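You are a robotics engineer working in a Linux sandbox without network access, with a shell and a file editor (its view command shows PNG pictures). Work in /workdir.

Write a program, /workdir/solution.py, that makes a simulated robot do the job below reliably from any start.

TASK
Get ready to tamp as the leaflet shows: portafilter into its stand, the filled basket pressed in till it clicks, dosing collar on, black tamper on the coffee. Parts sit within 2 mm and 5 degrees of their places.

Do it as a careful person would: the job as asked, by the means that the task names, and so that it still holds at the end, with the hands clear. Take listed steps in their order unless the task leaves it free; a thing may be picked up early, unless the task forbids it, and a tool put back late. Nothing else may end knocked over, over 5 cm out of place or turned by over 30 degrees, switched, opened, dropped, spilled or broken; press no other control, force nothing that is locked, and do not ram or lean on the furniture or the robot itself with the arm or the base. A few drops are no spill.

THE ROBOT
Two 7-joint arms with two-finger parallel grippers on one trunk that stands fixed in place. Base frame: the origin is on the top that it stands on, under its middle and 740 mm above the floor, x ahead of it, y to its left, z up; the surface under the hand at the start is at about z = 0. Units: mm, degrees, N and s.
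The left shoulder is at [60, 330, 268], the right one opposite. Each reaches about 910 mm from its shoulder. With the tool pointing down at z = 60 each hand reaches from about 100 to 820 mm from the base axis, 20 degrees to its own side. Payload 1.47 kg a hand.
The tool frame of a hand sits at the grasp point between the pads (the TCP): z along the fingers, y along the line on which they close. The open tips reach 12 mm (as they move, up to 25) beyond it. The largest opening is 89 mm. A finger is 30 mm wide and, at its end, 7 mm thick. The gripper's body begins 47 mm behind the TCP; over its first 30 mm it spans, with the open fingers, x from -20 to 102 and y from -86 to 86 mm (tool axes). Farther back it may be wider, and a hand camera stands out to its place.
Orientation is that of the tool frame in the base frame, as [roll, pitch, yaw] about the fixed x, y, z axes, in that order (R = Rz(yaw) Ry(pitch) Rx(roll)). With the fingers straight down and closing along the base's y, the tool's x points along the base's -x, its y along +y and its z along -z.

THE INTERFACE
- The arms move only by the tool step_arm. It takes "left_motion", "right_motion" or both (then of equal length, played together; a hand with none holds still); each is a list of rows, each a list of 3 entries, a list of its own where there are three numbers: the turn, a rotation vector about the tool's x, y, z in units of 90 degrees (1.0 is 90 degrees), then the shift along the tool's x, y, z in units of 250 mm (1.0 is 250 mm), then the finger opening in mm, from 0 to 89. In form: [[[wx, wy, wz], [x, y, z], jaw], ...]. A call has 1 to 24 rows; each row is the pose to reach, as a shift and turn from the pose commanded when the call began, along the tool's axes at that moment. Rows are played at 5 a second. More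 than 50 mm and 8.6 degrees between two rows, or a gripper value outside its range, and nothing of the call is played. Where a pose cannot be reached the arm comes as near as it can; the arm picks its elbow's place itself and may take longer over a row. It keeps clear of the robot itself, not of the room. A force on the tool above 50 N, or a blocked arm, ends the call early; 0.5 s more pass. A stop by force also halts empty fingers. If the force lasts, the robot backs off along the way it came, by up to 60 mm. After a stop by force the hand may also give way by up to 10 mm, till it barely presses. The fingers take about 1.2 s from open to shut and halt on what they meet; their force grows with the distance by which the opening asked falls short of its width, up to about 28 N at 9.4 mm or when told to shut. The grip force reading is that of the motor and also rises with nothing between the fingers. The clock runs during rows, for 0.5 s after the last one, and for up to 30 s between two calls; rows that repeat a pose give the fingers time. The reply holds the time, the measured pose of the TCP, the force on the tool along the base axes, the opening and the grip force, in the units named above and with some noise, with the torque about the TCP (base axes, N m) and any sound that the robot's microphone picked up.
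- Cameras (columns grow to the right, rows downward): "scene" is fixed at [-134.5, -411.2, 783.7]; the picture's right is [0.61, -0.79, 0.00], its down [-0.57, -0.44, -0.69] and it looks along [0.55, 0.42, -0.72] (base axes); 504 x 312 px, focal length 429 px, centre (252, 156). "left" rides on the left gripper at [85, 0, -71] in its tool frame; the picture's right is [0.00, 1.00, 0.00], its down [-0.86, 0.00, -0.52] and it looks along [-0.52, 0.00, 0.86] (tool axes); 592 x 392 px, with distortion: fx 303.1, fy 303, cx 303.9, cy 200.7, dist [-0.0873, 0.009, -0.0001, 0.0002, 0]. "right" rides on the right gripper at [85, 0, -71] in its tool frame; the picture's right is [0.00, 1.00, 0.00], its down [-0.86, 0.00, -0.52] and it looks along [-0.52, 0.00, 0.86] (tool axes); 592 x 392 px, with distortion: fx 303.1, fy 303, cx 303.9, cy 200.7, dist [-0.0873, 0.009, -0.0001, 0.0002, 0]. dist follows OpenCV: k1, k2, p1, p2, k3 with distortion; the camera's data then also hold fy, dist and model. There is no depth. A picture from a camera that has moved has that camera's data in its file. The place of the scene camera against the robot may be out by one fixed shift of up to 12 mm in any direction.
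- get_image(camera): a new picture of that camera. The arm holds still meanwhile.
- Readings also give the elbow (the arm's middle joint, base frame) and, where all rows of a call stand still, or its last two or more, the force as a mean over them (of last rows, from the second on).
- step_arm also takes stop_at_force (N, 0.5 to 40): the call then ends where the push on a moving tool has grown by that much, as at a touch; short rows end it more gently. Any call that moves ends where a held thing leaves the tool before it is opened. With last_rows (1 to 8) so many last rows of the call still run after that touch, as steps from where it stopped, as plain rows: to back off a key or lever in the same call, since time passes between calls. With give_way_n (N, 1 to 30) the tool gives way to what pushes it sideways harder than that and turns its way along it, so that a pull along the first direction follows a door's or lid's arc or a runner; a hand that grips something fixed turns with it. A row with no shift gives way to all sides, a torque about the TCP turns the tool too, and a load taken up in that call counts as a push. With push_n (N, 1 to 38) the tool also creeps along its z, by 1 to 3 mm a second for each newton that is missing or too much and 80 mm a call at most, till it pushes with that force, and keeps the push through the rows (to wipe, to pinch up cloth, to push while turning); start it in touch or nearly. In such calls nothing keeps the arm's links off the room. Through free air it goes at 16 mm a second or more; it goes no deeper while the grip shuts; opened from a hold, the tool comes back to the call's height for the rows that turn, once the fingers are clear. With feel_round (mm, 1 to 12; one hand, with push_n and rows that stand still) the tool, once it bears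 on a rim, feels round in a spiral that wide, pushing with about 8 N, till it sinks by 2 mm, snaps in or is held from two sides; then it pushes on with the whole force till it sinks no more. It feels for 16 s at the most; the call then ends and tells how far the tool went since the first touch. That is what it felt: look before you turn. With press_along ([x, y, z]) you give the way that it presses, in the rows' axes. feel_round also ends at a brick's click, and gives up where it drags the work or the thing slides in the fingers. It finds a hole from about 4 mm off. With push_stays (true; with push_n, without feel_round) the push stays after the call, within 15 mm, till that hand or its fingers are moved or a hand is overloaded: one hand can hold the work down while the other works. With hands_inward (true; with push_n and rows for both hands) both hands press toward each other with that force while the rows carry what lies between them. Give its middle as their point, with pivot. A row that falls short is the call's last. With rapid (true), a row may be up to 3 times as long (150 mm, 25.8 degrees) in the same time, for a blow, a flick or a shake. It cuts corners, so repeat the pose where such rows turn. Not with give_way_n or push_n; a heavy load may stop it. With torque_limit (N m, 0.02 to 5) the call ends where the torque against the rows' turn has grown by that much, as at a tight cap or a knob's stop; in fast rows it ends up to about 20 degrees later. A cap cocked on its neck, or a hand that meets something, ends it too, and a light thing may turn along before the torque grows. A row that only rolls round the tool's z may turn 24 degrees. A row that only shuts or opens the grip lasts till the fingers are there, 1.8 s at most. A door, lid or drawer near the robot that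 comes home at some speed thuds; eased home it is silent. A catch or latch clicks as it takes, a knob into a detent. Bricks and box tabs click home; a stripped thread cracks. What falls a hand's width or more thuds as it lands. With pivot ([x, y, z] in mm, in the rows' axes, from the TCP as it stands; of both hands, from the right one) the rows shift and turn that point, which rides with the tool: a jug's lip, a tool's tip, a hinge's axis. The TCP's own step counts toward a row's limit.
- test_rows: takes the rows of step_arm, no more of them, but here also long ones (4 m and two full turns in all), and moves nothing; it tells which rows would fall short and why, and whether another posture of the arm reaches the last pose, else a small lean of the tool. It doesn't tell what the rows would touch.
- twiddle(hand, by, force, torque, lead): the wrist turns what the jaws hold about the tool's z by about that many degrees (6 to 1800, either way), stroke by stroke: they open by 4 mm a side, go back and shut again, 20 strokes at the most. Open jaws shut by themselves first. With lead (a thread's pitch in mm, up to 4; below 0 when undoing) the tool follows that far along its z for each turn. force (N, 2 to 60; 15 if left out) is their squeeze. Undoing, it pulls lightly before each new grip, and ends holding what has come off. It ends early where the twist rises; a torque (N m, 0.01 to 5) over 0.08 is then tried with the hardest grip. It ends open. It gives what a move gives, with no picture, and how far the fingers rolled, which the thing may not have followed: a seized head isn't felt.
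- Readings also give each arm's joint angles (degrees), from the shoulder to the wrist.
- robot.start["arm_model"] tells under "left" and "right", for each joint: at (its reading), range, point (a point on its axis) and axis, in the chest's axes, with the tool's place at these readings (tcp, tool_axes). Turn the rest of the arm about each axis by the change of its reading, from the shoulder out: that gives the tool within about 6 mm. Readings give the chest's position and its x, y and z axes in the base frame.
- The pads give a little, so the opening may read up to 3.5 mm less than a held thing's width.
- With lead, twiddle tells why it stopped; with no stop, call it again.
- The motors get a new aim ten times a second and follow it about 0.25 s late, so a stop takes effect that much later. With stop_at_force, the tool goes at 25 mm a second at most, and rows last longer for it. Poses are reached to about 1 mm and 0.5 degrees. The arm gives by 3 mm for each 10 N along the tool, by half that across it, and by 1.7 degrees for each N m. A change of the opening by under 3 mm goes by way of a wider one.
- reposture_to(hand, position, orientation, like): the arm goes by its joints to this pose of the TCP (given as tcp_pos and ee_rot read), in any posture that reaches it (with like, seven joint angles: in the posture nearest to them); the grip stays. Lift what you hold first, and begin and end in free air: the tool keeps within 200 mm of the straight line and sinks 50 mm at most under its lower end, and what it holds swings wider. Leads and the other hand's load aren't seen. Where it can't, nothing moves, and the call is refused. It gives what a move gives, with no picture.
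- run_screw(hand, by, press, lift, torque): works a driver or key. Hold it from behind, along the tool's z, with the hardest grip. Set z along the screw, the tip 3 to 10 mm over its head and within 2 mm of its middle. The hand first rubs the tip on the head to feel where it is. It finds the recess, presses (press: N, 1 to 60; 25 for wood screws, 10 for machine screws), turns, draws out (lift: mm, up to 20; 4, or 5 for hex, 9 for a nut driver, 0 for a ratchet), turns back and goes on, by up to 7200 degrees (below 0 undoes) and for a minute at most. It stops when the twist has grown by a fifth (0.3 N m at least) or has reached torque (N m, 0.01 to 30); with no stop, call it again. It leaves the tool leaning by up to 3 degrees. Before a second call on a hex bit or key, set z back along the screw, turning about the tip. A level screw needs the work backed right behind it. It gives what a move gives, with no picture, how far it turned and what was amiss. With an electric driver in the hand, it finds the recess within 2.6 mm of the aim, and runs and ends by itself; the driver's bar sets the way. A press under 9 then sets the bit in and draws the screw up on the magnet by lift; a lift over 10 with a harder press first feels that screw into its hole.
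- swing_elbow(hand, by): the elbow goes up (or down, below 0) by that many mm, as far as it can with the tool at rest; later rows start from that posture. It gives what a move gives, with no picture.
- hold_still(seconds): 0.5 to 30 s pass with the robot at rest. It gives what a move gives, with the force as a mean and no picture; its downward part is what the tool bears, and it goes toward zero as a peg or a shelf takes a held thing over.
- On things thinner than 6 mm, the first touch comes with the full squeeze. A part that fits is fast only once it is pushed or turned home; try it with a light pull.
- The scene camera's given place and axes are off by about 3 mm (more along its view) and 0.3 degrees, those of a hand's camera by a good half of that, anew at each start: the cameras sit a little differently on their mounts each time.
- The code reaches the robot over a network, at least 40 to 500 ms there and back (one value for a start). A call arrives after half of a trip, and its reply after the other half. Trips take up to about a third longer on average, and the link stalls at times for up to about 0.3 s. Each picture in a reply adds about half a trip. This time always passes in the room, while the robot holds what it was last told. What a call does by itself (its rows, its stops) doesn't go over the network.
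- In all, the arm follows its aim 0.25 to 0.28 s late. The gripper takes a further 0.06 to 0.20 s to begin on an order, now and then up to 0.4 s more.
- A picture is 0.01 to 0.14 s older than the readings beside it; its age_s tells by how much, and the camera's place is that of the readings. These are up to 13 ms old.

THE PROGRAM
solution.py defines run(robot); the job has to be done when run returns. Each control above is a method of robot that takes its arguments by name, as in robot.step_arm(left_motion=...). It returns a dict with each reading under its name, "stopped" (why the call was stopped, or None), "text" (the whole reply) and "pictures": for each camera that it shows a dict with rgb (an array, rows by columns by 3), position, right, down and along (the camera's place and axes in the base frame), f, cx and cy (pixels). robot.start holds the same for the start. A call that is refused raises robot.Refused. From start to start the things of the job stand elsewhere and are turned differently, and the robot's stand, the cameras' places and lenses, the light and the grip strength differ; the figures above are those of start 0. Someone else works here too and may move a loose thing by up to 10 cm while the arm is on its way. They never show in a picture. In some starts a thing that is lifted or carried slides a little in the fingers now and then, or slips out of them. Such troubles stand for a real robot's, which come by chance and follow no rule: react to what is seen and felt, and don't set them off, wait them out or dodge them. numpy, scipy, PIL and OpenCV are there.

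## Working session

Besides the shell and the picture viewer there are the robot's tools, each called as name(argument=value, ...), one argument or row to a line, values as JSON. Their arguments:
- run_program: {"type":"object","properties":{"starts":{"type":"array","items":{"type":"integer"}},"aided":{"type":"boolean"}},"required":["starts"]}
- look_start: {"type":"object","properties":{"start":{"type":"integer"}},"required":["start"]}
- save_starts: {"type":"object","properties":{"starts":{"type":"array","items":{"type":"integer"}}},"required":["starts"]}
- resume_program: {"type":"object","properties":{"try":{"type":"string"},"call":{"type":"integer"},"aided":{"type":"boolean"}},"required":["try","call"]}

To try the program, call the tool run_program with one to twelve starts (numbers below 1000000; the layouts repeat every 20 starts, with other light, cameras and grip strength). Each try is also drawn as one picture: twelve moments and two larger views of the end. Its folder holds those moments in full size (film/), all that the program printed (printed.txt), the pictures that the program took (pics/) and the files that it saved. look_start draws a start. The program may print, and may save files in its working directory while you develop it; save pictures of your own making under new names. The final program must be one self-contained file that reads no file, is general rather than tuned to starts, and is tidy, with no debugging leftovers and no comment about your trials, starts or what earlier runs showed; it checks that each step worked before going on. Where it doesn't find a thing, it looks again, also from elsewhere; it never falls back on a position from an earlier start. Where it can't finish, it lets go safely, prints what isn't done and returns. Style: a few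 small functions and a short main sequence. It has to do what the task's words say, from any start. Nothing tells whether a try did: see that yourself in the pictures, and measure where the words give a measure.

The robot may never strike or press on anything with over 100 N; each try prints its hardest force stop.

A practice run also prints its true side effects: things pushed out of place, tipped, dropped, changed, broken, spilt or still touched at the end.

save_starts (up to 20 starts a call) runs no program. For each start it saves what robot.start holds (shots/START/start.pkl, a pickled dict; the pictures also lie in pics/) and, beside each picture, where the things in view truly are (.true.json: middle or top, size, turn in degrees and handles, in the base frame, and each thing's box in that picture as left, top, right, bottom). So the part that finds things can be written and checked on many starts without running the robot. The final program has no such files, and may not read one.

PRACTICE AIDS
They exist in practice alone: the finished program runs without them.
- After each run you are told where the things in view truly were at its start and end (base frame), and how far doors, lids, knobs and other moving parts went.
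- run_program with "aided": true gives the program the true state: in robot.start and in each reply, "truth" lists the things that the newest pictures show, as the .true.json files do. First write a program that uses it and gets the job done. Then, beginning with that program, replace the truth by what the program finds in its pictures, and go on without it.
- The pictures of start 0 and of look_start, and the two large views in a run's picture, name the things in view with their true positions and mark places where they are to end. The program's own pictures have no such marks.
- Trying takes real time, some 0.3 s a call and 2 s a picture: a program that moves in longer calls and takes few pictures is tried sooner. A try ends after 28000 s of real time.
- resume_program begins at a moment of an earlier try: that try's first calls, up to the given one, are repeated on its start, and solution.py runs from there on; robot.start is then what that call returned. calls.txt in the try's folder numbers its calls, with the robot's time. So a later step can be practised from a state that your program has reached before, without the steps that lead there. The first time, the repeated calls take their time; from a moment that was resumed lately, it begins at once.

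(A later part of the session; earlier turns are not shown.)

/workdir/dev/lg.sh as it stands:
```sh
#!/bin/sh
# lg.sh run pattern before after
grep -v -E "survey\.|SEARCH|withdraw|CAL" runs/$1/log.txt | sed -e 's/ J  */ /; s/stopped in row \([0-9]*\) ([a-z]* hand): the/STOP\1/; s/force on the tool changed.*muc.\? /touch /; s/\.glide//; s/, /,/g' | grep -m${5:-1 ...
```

run_program(
  starts=[40,41,42,43,44,45,46,47,48,49],
)

```text
start 40: the program ran to its end; ended at 310 s after 182 calls; force stops 0; side effects: none; picture: runs/019_start40/film.png
truly, at the start (base frame, mm): tamping stand middle [353.0, 9.0, 28.0], turned -101.0 degrees; bottomless portafilter middle [325.0, 278.0, 21.0], turned -81.0 degrees; dosing collar middle [426.0, -137.0, 22.0], turned 150.0 degrees; black tamper middle [385.0, -313.0, 49.0], turned 158.0 degrees; filled coffee basket middle [260.0, -238.0, 20.0], turned -66.0 degrees; tamping fittings board middle [340.0, -190.0, 4.0], turned -90.0 degrees; tamping leaflet middle [598.0, 1.0, 133.0], turned -92.0 degrees; empty filter basket middle [280.0, -138.0, 20.0], turned -90.0 degrees; tamping parts board middle [340.0, 210.0, 4.0], turned -90.0 degrees
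truly, at the end (base frame, mm): tamping stand middle [353.0, 9.0, 28.0], turned -101.0 degrees; bottomless portafilter middle [337.0, 13.0, 53.0], turned -103.0 degrees; dosing collar middle [400.0, -2.0, 75.0], turned 147.0 degrees; black tamper middle [400.0, -1.0, 100.0], turned 175.0 degrees; filled coffee basket middle [400.0, -1.0, 56.0], turned -73.0 degrees; green t-shirt middle [252.0, 633.0, 44.0], its own corners (two of the hem, then the upper outer ends) [[244.0, 727.0, 4.0], [271.0, 623.0, 2.0], [123.0, 714.0, 12.0], [312.0, 702.0, 1.0]], the middle of its top edge [220.0, 523.0, 4.0], 12% lying open; tamping parts board middle [340.0, 210.0, 4.0], turned -90.0 degrees; tamping fittings board middle [340.0, -190.0, 4.0], turned -90.0 degrees
Ready to tamp.

start 41: the program ran to its end; ended at 338 s after 182 calls; force stops 0; side effects: none; picture: runs/019_start41/film.png
truly, at the start (base frame, mm): tamping stand middle [315.0, -39.0, 28.0], turned -89.0 degrees; bottomless portafilter middle [206.0, 101.0, 19.0], turned 76.0 degrees; dosing collar middle [398.0, -175.0, 22.0], turned -82.0 degrees; black tamper middle [411.0, -311.0, 52.0], turned 21.0 degrees; filled coffee basket middle [291.0, -364.0, 17.0], turned 129.0 degrees; tamping leaflet middle [612.0, -130.0, 133.0], turned -88.0 degrees; empty filter basket middle [283.0, -188.0, 20.0], turned -82.0 degrees; tamping parts board middle [340.0, 157.0, 4.0], turned -98.0 degrees; tamping fittings board middle [350.0, -232.0, 4.0], turned -82.0 degrees
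truly, at the end (base frame, mm): tamping stand middle [315.0, -39.0, 28.0], turned -89.0 degrees; bottomless portafilter middle [298.0, -40.0, 53.0], turned -88.0 degrees; dosing collar middle [364.0, -37.0, 75.0], turned -81.0 degrees; black tamper middle [364.0, -37.0, 100.0], turned 37.0 degrees; filled coffee basket middle [363.0, -37.0, 56.0], turned 146.0 degrees; green t-shirt middle [253.0, 583.0, 44.0], its own corners (two of the hem, then the upper outer ends) [[244.0, 677.0, 4.0], [272.0, 573.0, 2.0], [124.0, 664.0, 12.0], [312.0, 652.0, 1.0]], the middle of its top edge [220.0, 473.0, 4.0], 12% lying open; tamping fittings board middle [350.0, -232.0, 4.0], turned -82.0 degrees; empty filter basket middle [283.0, -188.0, 20.0], turned -82.0 degrees
Ready to tamp.

start 42: the program ran to its end; ended at 315 s after 199 calls; force stops 0; side effects: none; picture: runs/019_start42/film.png
truly, at the start (base frame, mm): tamping stand middle [302.0, 57.0, 28.0], turned -77.0 degrees; bottomless portafilter middle [310.0, 247.0, 21.0], turned 105.0 degrees; dosing collar middle [331.0, -114.0, 22.0], turned 3.0 degrees; black tamper middle [283.0, -280.0, 44.0], turned -132.0 degrees; filled coffee basket middle [173.0, -214.0, 20.0], turned 99.0 degrees; tamping leaflet middle [550.0, 51.0, 133.0], turned -90.0 degrees; tamping fittings board middle [290.0, -140.0, 4.0], turned -90.0 degrees; empty filter basket middle [230.0, -88.0, 20.0], turned -90.0 degrees; tamping parts board middle [294.0, 273.0, 4.0], turned -84.0 degrees
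truly, at the end (base frame, mm): tamping stand middle [302.0, 57.0, 28.0], turned -77.0 degrees; bottomless portafilter middle [285.0, 52.0, 53.0], turned -76.0 degrees; dosing collar middle [348.0, 69.0, 75.0], turned 31.0 degrees; black tamper middle [348.0, 69.0, 100.0], turned -104.0 degrees; filled coffee basket middle [348.0, 68.0, 56.0], turned 98.0 degrees; green t-shirt middle [202.0, 683.0, 44.0], its own corners (two of the hem, then the upper outer ends) [[194.0, 777.0, 4.0], [221.0, 673.0, 2.0], [73.0, 764.0, 12.0], [262.0, 752.0, 1.0]], the middle of its top edge [170.0, 573.0, 4.0], 12% lying open; tamping parts board middle [294.0, 273.0, 4.0], turned -84.0 degrees
tamper: the tamper is no longer where it was
Ready to tamp.

start 43: the program ran to its end; ended at 281 s after 181 calls; force stops 0; side effects: none; picture: runs/019_start43/film.png
truly, at the start (base frame, mm): tamping stand middle [277.0, -30.0, 28.0], turned -88.0 degrees; bottomless portafilter middle [292.0, 274.0, 19.0], turned 23.0 degrees; dosing collar middle [181.0, -351.0, 20.0], turned -158.0 degrees; black tamper middle [394.0, -336.0, 52.0], turned -105.0 degrees; filled coffee basket middle [293.0, -310.0, 20.0], turned -21.0 degrees; tamping leaflet middle [545.0, -36.0, 133.0], turned -90.0 degrees; tamping parts board middle [285.0, 159.0, 4.0], turned -95.0 degrees; tamping fittings board middle [290.0, -257.0, 4.0], turned -92.0 degrees; empty filter basket middle [232.0, -203.0, 20.0], turned -92.0 degrees
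truly, at the end (base frame, mm): tamping stand middle [277.0, -30.0, 28.0], turned -88.0 degrees; bottomless portafilter middle [259.0, -32.0, 53.0], turned -87.0 degrees; dosing collar middle [323.0, -28.0, 75.0], turned -154.0 degrees; black tamper middle [323.0, -28.0, 100.0], turned -87.0 degrees; filled coffee basket middle [324.0, -28.0, 56.0], turned -17.0 degrees; green t-shirt middle [203.0, 583.0, 44.0], its own corners (two of the hem, then the upper outer ends) [[194.0, 677.0, 4.0], [222.0, 573.0, 2.0], [74.0, 664.0, 12.0], [262.0, 652.0, 1.0]], the middle of its top edge [170.0, 473.0, 4.0], 12% lying open; tamping fittings board middle [290.0, -257.0, 4.0], turned -92.0 degrees; empty filter basket middle [232.0, -203.0, 20.0], turned -92.0 degrees
Ready to tamp.

start 44: the program ran to its end; ended at 284 s after 181 calls; force stops 0; side effects: none; picture: runs/019_start44/film.png
truly, at the start (base frame, mm): tamping stand middle [265.0, 8.0, 28.0], turned -97.0 degrees; bottomless portafilter middle [229.0, 282.0, 21.0], turned -38.0 degrees; dosing collar middle [391.0, -150.0, 22.0], turned 104.0 degrees; black tamper middle [292.0, -313.0, 49.0], turned 47.0 degrees; filled coffee basket middle [183.0, -315.0, 17.0], turned -139.0 degrees; tamping leaflet middle [569.0, -50.0, 133.0], turned -91.0 degrees; tamping parts board middle [309.0, 216.0, 4.0], turned -90.0 degrees; tamping fittings board middle [290.0, -190.0, 4.0], turned -90.0 degrees; empty filter basket middle [230.0, -138.0, 20.0], turned -90.0 degrees
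truly, at the end (base frame, mm): tamping stand middle [265.0, 8.0, 28.0], turned -97.0 degrees; bottomless portafilter middle [248.0, 9.0, 53.0], turned -97.0 degrees; dosing collar middle [314.0, 0.0, 75.0], turned 98.0 degrees; filled coffee basket middle [313.0, 1.0, 56.0], turned -143.0 degrees; green t-shirt middle [202.0, 633.0, 44.0], its own corners (two of the hem, then the upper outer ends) [[194.0, 727.0, 4.0], [221.0, 623.0, 2.0], [73.0, 714.0, 12.0], [262.0, 702.0, 1.0]], the middle of its top edge [170.0, 523.0, 4.0], 12% lying open; tamping parts board middle [309.0, 215.0, 4.0], turned -90.0 degrees; tamping fittings board middle [290.0, -190.0, 4.0], turned -90.0 degrees
Ready to tamp.

start 45: the program ran to its end; ended at 412 s after 275 calls; force stops 0; side effects: none; picture: runs/019_start45/film.png
truly, at the start (base frame, mm): tamping stand middle [323.0, 3.0, 28.0], turned -87.0 degrees; bottomless portafilter middle [302.0, 178.0, 21.0], turned 55.0 degrees; dosing collar middle [186.0, -155.0, 19.0], turned -3.0 degrees; black tamper middle [399.0, -352.0, 44.0], turned -98.0 degrees; filled coffee basket middle [203.0, -273.0, 18.0], turned -102.0 degrees; tamping leaflet middle [595.0, 10.0, 133.0], turned -92.0 degrees; tamping parts board middle [335.0, 208.0, 4.0], turned -90.0 degrees; tamping fittings board middle [340.0, -190.0, 4.0], turned -90.0 degrees; empty filter basket middle [280.0, -138.0, 20.0], turned -90.0 degrees
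truly, at the end (base frame, mm): tamping stand middle [323.0, 3.0, 28.0], turned -87.0 degrees; bottomless portafilter middle [306.0, 1.0, 53.0], turned -86.0 degrees; dosing collar middle [372.0, 5.0, 75.0], turned 2.0 degrees; filled coffee basket middle [371.0, 5.0, 56.0], turned -49.0 degrees; green t-shirt middle [252.0, 633.0, 44.0], its own corners (two of the hem, then the upper outer ends) [[244.0, 727.0, 4.0], [271.0, 623.0, 2.0], [123.0, 714.0, 12.0], [312.0, 702.0, 1.0]], the middle of its top edge [220.0, 523.0, 4.0], 12% lying open; tamping parts board middle [335.0, 208.0, 4.0], turned -90.0 degrees; tamping fittings board middle [340.0, -190.0, 4.0], turned -90.0 degrees
filled basket: the filled basket is not in the hand
filled basket: the filled basket is not in the hand
filled basket: the filled basket is no longer where it was
Ready to tamp.

start 46: the program ran to its end; ended at 406 s after 232 calls; force stops 0; side effects: none; picture: runs/019_start46/film.png
truly, at the start (base frame, mm): tamping stand middle [336.0, 113.0, 28.0], turned -88.0 degrees; bottomless portafilter middle [273.0, 329.0, 21.0], turned -37.0 degrees; dosing collar middle [343.0, -173.0, 22.0], turned -114.0 degrees; black tamper middle [491.0, -176.0, 48.0], turned -50.0 degrees; filled coffee basket middle [225.0, -152.0, 20.0], turned 126.0 degrees; tamping fittings board middle [341.0, -90.0, 4.0], turned -89.0 degrees; empty filter basket middle [280.0, -39.0, 20.0], turned -89.0 degrees; tamping leaflet middle [614.0, 95.0, 133.0], turned -88.0 degrees; tamping parts board middle [340.0, 310.0, 4.0], turned -90.0 degrees
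truly, at the end (base frame, mm): tamping stand middle [336.0, 113.0, 28.0], turned -88.0 degrees; bottomless portafilter middle [319.0, 112.0, 53.0], turned -89.0 degrees; dosing collar middle [384.0, 114.0, 75.0], turned -98.0 degrees; black tamper middle [385.0, 113.0, 100.0], turned -49.0 degrees; filled coffee basket middle [385.0, 114.0, 56.0], turned 129.0 degrees; tamping parts board middle [340.0, 310.0, 4.0], turned -90.0 degrees; green t-shirt middle [252.0, 733.0, 44.0], its own corners (two of the hem, then the upper outer ends) [[244.0, 827.0, 4.0], [271.0, 723.0, 2.0], [123.0, 814.0, 12.0], [312.0, 802.0, 1.0]], the middle of its top edge [220.0, 623.0, 4.0], 12% lying open
portafilter: the portafilter is not in the hand
filled basket: the filled basket is not in the hand
Ready to tamp.

start 47: the program ran to its end; ended at 330 s after 185 calls; force stops 0; side effects: none; picture: runs/019_start47/film.png
truly, at the start (base frame, mm): tamping stand middle [301.0, 6.0, 28.0], turned 103.0 degrees; bottomless portafilter middle [240.0, 248.0, 21.0], turned 26.0 degrees; dosing collar middle [430.0, -167.0, 22.0], turned 41.0 degrees; black tamper middle [341.0, -304.0, 52.0], turned -163.0 degrees; filled coffee basket middle [218.0, -299.0, 20.0], turned 178.0 degrees; tamping leaflet middle [608.0, -17.0, 133.0], turned -93.0 degrees; tamping fittings board middle [350.0, -209.0, 4.0], turned -95.0 degrees; empty filter basket middle [295.0, -152.0, 20.0], turned -95.0 degrees; tamping parts board middle [332.0, 227.0, 4.0], turned -83.0 degrees
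truly, at the end (base frame, mm): tamping stand middle [301.0, 6.0, 28.0], turned 103.0 degrees; bottomless portafilter middle [319.0, 9.0, 53.0], turned 103.0 degrees; dosing collar middle [255.0, -5.0, 75.0], turned 39.0 degrees; black tamper middle [255.0, -5.0, 100.0], turned -136.0 degrees; filled coffee basket middle [255.0, -5.0, 56.0], turned 178.0 degrees; green t-shirt middle [252.0, 633.0, 44.0], its own corners (two of the hem, then the upper outer ends) [[244.0, 727.0, 4.0], [271.0, 623.0, 2.0], [123.0, 714.0, 12.0], [312.0, 702.0, 1.0]], the middle of its top edge [220.0, 523.0, 4.0], 12% lying open; tamping parts board middle [332.0, 227.0, 4.0], turned -83.0 degrees; tamping fittings board middle [350.0, -209.0, 4.0], turned -95.0 degrees
Ready to tamp.

start 48: the program ran to its end; ended at 332 s after 186 calls; force stops 0; side effects: none; picture: runs/019_start48/film.png
truly, at the start (base frame, mm): tamping stand middle [275.0, 36.0, 28.0], turned 89.0 degrees; bottomless portafilter middle [374.0, 231.0, 21.0], turned 159.0 degrees; dosing collar middle [341.0, -105.0, 22.0], turned -92.0 degrees; black tamper middle [404.0, -238.0, 52.0], turned 147.0 degrees; filled coffee basket middle [166.0, -199.0, 20.0], turned 159.0 degrees; tamping leaflet middle [565.0, 100.0, 133.0], turned -90.0 degrees; tamping fittings board middle [284.0, -152.0, 4.0], turned -92.0 degrees; tamping parts board middle [291.0, 275.0, 4.0], turned -96.0 degrees; empty filter basket middle [226.0, -98.0, 20.0], turned -92.0 degrees
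truly, at the end (base frame, mm): tamping stand middle [275.0, 36.0, 28.0], turned 89.0 degrees; bottomless portafilter middle [292.0, 35.0, 53.0], turned 88.0 degrees; dosing collar middle [227.0, 37.0, 75.0], turned -80.0 degrees; black tamper middle [227.0, 38.0, 100.0], turned 177.0 degrees; filled coffee basket middle [227.0, 37.0, 56.0], turned 157.0 degrees; green t-shirt middle [202.0, 683.0, 44.0], its own corners (two of the hem, then the upper outer ends) [[194.0, 777.0, 4.0], [221.0, 673.0, 2.0], [73.0, 764.0, 12.0], [262.0, 752.0, 1.0]], the middle of its top edge [170.0, 573.0, 4.0], 12% lying open; tamping parts board middle [291.0, 275.0, 4.0], turned -96.0 degrees
Ready to tamp.

start 49: the program ran to its end; ended at 435 s after 253 calls; force stops 0; side effects: none; picture: runs/019_start49/film.png
truly, at the start (base frame, mm): tamping stand middle [273.0, 19.0, 28.0], turned -83.0 degrees; bottomless portafilter middle [345.0, 151.0, 21.0], turned -85.0 degrees; dosing collar middle [366.0, -132.0, 22.0], turned 12.0 degrees; black tamper middle [409.0, -275.0, 52.0], turned -48.0 degrees; filled coffee basket middle [192.0, -291.0, 20.0], turned 170.0 degrees; tamping leaflet middle [570.0, 65.0, 133.0], turned -90.0 degrees; tamping parts board middle [290.0, 210.0, 4.0], turned -90.0 degrees; tamping fittings board middle [289.0, -193.0, 4.0], turned -91.0 degrees; empty filter basket middle [230.0, -139.0, 20.0], turned -91.0 degrees
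truly, at the end (base frame, mm): tamping stand middle [273.0, 19.0, 28.0], turned -83.0 degrees; bottomless portafilter middle [255.0, 17.0, 53.0], turned -82.0 degrees; dosing collar middle [320.0, 25.0, 75.0], turned 34.0 degrees; black tamper middle [320.0, 25.0, 100.0], turned -23.0 degrees; filled coffee basket middle [320.0, 25.0, 56.0], turned 178.0 degrees; green t-shirt middle [202.0, 633.0, 44.0], its own corners (two of the hem, then the upper outer ends) [[194.0, 727.0, 4.0], [221.0, 623.0, 2.0], [73.0, 714.0, 12.0], [262.0, 702.0, 1.0]], the middle of its top edge [170.0, 523.0, 4.0], 12% lying open; tamping parts board middle [290.0, 210.0, 4.0], turned -90.0 degrees; tamping fittings board middle [289.0, -193.0, 4.0], turned -91.0 degrees
portafilter: the portafilter is not in the hand
filled basket: the filled basket is not in the hand
filled basket: the filled basket is no longer where it was
Ready to tamp.
```

View /workdir/runs/019_start44/film.png

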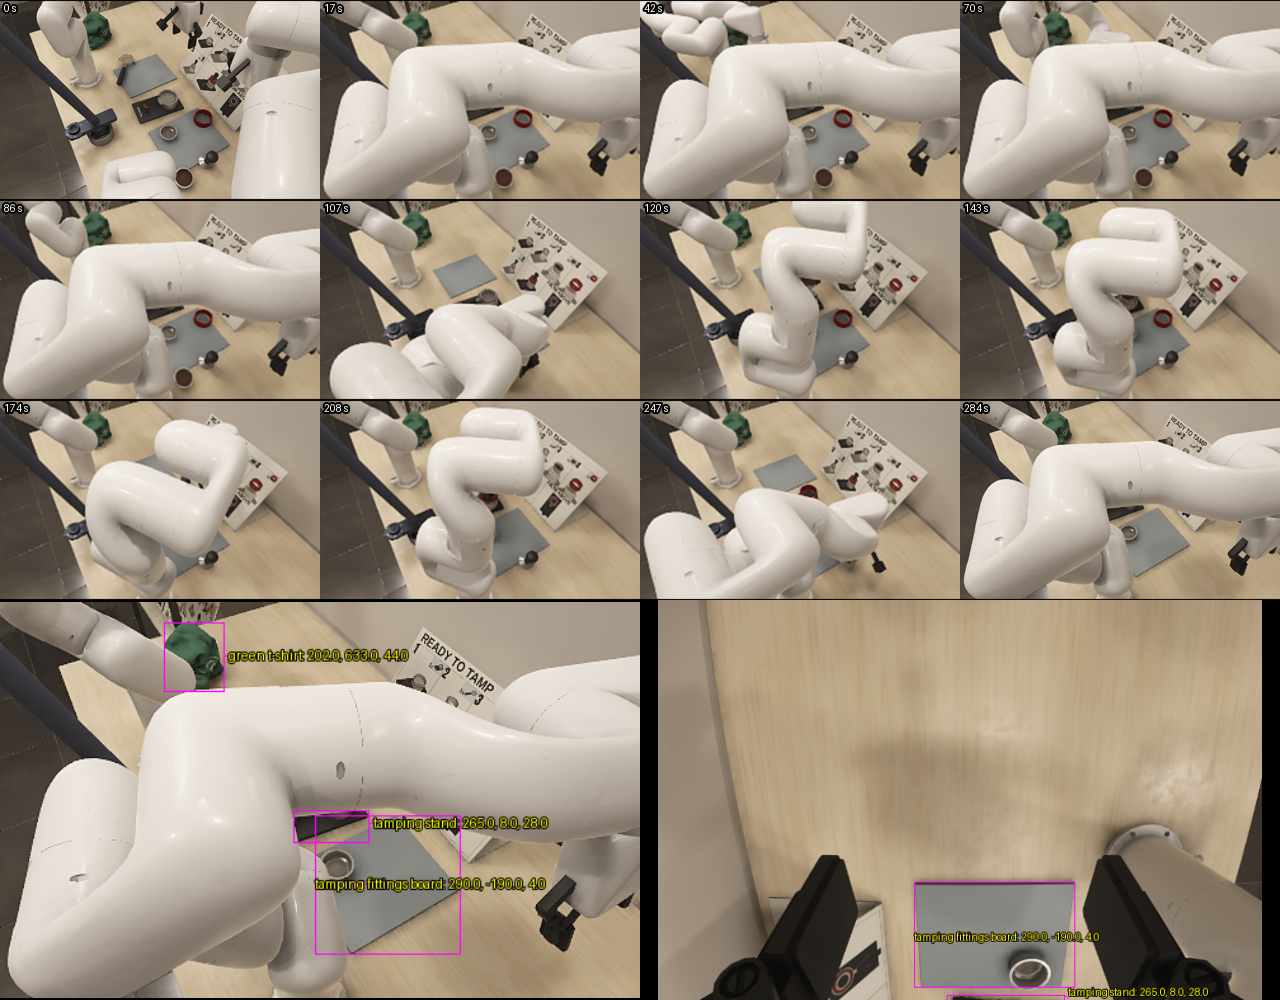

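```bash
cd /workdir; ls runs/019_start45 runs/019_start45/film; ls runs/019_start45/pics | tail -5; cat runs/019_start45/printed.txt | tail
```

```text
runs/019_start45:
calls.txt
film
film.png
pics
printed.txt
solution.py

runs/019_start45/film:
00_0s.png
01_17s.png
02_48s.png
03_74s.png
04_105s.png
05_125s.png
06_159s.png
07_189s.png
08_239s.png
09_285s.png
10_363s.png
11_412s.png
297_right.png
304_right.json
304_right.png
310_right.json
310_right.png
filled basket: the filled basket is not in the hand
filled basket: the filled basket is not in the hand
filled basket: the filled basket is no longer where it was
Ready to tamp.
```

```bash
cd /workdir; cat > dev/last.py <<'E'
import sys,glob,cv2,numpy as np
ims=[]
for run in sorted(r for a in sys.argv[1:] for r in glob.glob('runs/'+a)):
    p=sorted(glob.glob(run+'/pics/*.png'))[-1]
    im=cv2.imread(p)[60:392,120:480].copy()
    cv2.putText(im,run.split('start')[1],(5,25),0,0.9,(0,255,255),2); ims.append(cv2.resize(im,None,fx=.7,fy=.7,interpolation=cv2.INTER_AREA))
while len(ims)%5: ims.append(np.zeros_like(ims[0]))
cv2.imwrite('pics/a.png',np.vstack([np.hstack(ims[i:i+5]) for i in range(0,len(ims),5)]))
E
python3 dev/last.py '019_*'
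```

```text
(no output)
```

View /workdir/pics/a.png

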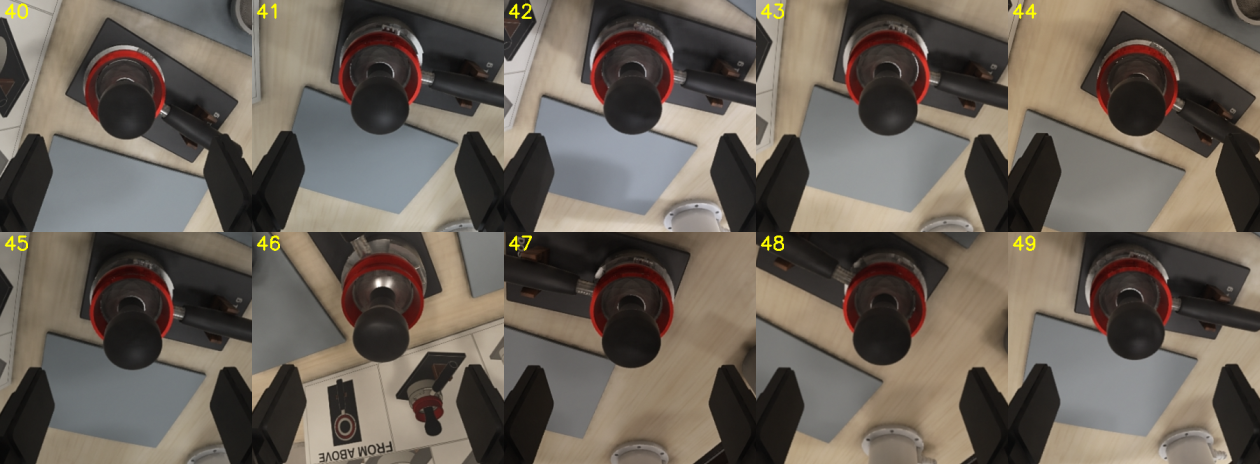

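```bash
cd /workdir; cat dev/rec.py; grep -n -E "!!!|SEARCH.*tamper|thud" runs/018_start27/log.txt | cut -c1-170 | head -24; grep -c "" runs/018_start27/calls.txt; grep -h "!!!" runs/01[4-8]_*/log.txt | sort | uniq -c | sort -rn | head -20
```

```text
import sys,glob,pickle; sys.path.insert(0,'.'); sys.path.insert(0,'dev')
from main import *
from t_search import err,NAMES
np.set_printoptions(precision=1,suppress=True,linewidth=170)
PARTS={p.name:p for p in STACK+[EMPTY_BASKET]}
def load(run): return pickle.load(open(sorted(glob.glob(f'runs/{run}/rec.pkl'))[-1],'rb'))
def view(r,mask=True):
    v=View(r['picture'],r['origin'],r['white'])
    if mask: v.clear=r['clear'].astype(np.float32)
    return v
def true(r,part):
    for t in r['truth']:
        if t['name'] in NAMES and NAMES[t['name']][0] is part: return t
def draw(r,fits=None,scale=1.0,label=''):
    v=view(r); im=(255*(r['picture']['rgb'][...,::-1]/255.)**.8).astype(np.uint8).copy()
    cs,_=cv2.findContours((v.clear<.5).astype(np.uint8),cv2.RETR_LIST,cv2.CHAIN_APPROX_SIMPLE); cv2.drawContours(im,cs,-1,(255,128,0),1)
    for f in (r['fits'] if fits is None else fits):
        for c in PARTS[f['part']].outline(placed(inv(f['pose']),v.origin)):
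            c=c[np.isfinite(c).all(1)]
            for u in v.pixels(placed(f['pose'],c))[::2]: cv2.circle(im,tuple(np.round(u*16).astype(int)),12,(0,255,0),-1,cv2.LINE_AA,4)
        label+=f" {f['sup']:.2f}"
    im=cv2.resize(im,None,fx=scale,fy=scale,interpolation=cv2.INTER_AREA); cv2.putText(im,label,(5,18),0,.55,(0,255,255),2); return im
def sheet(ims,cols,name='pics/a.png'):
    while len(ims)%cols: ims.append(ims[0]*0)
    cv2.imwrite(name,np.vstack([np.hstack(ims[i:i+cols]) for i in range(0,len(ims),cols)]))
if __name__=='__main__':   # rec.py cols scale run:ids ...
    ims=[]
    for a in sys.argv[3:]:
        run,ids=a.split(':'); R=load(run)
        ims+=[draw(R[int(i)],scale=float(sys.argv[2]),label=f'{run[-7:]}:{i}') for i in ids.split(',')]
    sheet(ims,int(sys.argv[1]))
14:   SEARCH [0, 1] tamper [ 341.4 -304.3    3.3] ERR [ 1.  -0.3 -4.7  0.   0.8]
27:!!! portafilter: the portafilter is not in the hand
40:   SEARCH [4, 5] tamper [ 340.8 -304.8    5. ] ERR [ 0.4 -0.7 -3.   0.   0.9]
77:   SEARCH [14, 15] tamper [ 341.7 -304.5    3.9] ERR [ 0.7 -0.5 -4.1  0.   0.1]
88:!!! filled basket: the filled basket is not in the hand
101:   SEARCH [19, 20] tamper [ 341.5 -304.7    3. ] ERR [ 0.7 -0.2 -5.   0.   0.6]
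142:   SEARCH [30, 31] tamper [ 341.9 -304.9    4.7] ERR [ 1.  -0.9 -3.3  0.   0.1]
177:   SEARCH [40, 41] tamper [ 342.2 -304.9    1.5] ERR [ 1.1 -0.9 -6.5  0.   0.1]
190:!!! tamper: the tamper is not in the hand
201:   SEARCH [46, 47] tamper [ 176.6 -487.6    8.1] ERR [  4.8  35.4  27.2   0.  -85.5]
204:   SEARCH [48] tamper None
206:!!! tamper: the tamper is no longer where it was
215:   SEARCH [49, 50] tamper None
222:   SEARCH [51, 52] tamper None
229:   SEARCH [53, 54] tamper None
236:   SEARCH [55, 56] tamper [ 175.9 -488.1    8. ] ERR [  4.7  35.5  27.    0.  -84.5]
239:   SEARCH [57] tamper None
241:!!! tamper: the tamper is no longer where it was
250:   SEARCH [58, 59] tamper None
257:   SEARCH [60, 61] tamper None
264:   SEARCH [62, 63] tamper None
271:   SEARCH [64, 65] tamper [ 176.6 -487.5    8.5] ERR [  5.1  35.8  27.5   0.  -85. ]
274:   SEARCH [66] tamper None
276:!!! tamper: the tamper is no longer where it was
415
     27 !!! Ready to tamp.
     17 !!! tamper: the tamper is no longer where it was
      8 !!! portafilter: the tamping stand is no longer where it was
      8 !!! filled basket: the filled basket is nowhere to be seen
      5 !!! filled basket: the filled basket is not in the hand
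      4 !!! tamper: the tamper is not in the hand
      4 !!! portafilter: the portafilter is not in the hand
      2 !!! filled basket: the filled basket is no longer where it was
      1 !!! tamper: the tamper does not go home
      1 !!! filled basket: the filled basket does not sit right
      1 !!! dosing collar: the dosing collar is not in the hand
      1 !!! dosing collar: the dosing collar is no longer where it was
      1 !!! Not done: tamper
      1 !!! Not done: portafilter, filled basket, dosing collar, tamper
      1 !!! Not done: filled basket, dosing collar, tamper
```

```bash
cd /workdir; python3 dev/rec.py 3 0.72 018_start27:45,47,48,50,52,56; dev/lg.sh 018_start27 "tamper is not in the hand" 9 0
```

```text
201 329.2 pick r [340.9,-302.6,127.9] [179.9,-0.2,-90.1] F [-0.4,1.1,0.7] w 66.1 
   FIT pick [43] tamper 0.61 [ 341.2 -303.6    7.7] tilt 0.4 moved [2.  0.1] ERR [ 0.   0.7 -0.3  0.   0.4]
   FIT pick [42,43] tamper 0.64 [ 341.2 -303.8    8.3] tilt 0.1 moved [2.7 0.3] ERR [0.1 0.3 0.3 0.  0.1]
204 332.9 pick r [341.3,-303.5,92.6] [179.9,-0.2,-90.1] F [-0.4,0.0,-0.3] w 66.1 
205 335.1 pick.set_jaw r [341.2,-303.3,92.2] [-179.8,0.0,-90.1] F [-0.1,0.5,0.5] w 41.0 
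   FIT check_hold [44] tamper 0.60 [ 341.6 -303.5    9.2] tilt 0.8 moved [1.  0.9] ERR [ 0.5 -1.1  1.2  0.   0.8]
208 337.3 pick.rise r [341.0,-303.5,107.1] [-179.9,0.0,-90.1] F [-0.5,0.3,-3.0] w 41.0 
   FIT check_hold [45] tamper 0.63 [ 341.6 -303.6   24.6] tilt 1.0 moved [0.2 0.3] ERR [-0.4 -1.4  1.6  0.   1. ]
211 340.8 pick.rise r [341.9,-304.0,208.6] [-179.8,-0.3,-90.1] F [-1.2,-0.2,-0.4] w 0.0 
!!! tamper: the tamper is not in the hand
```

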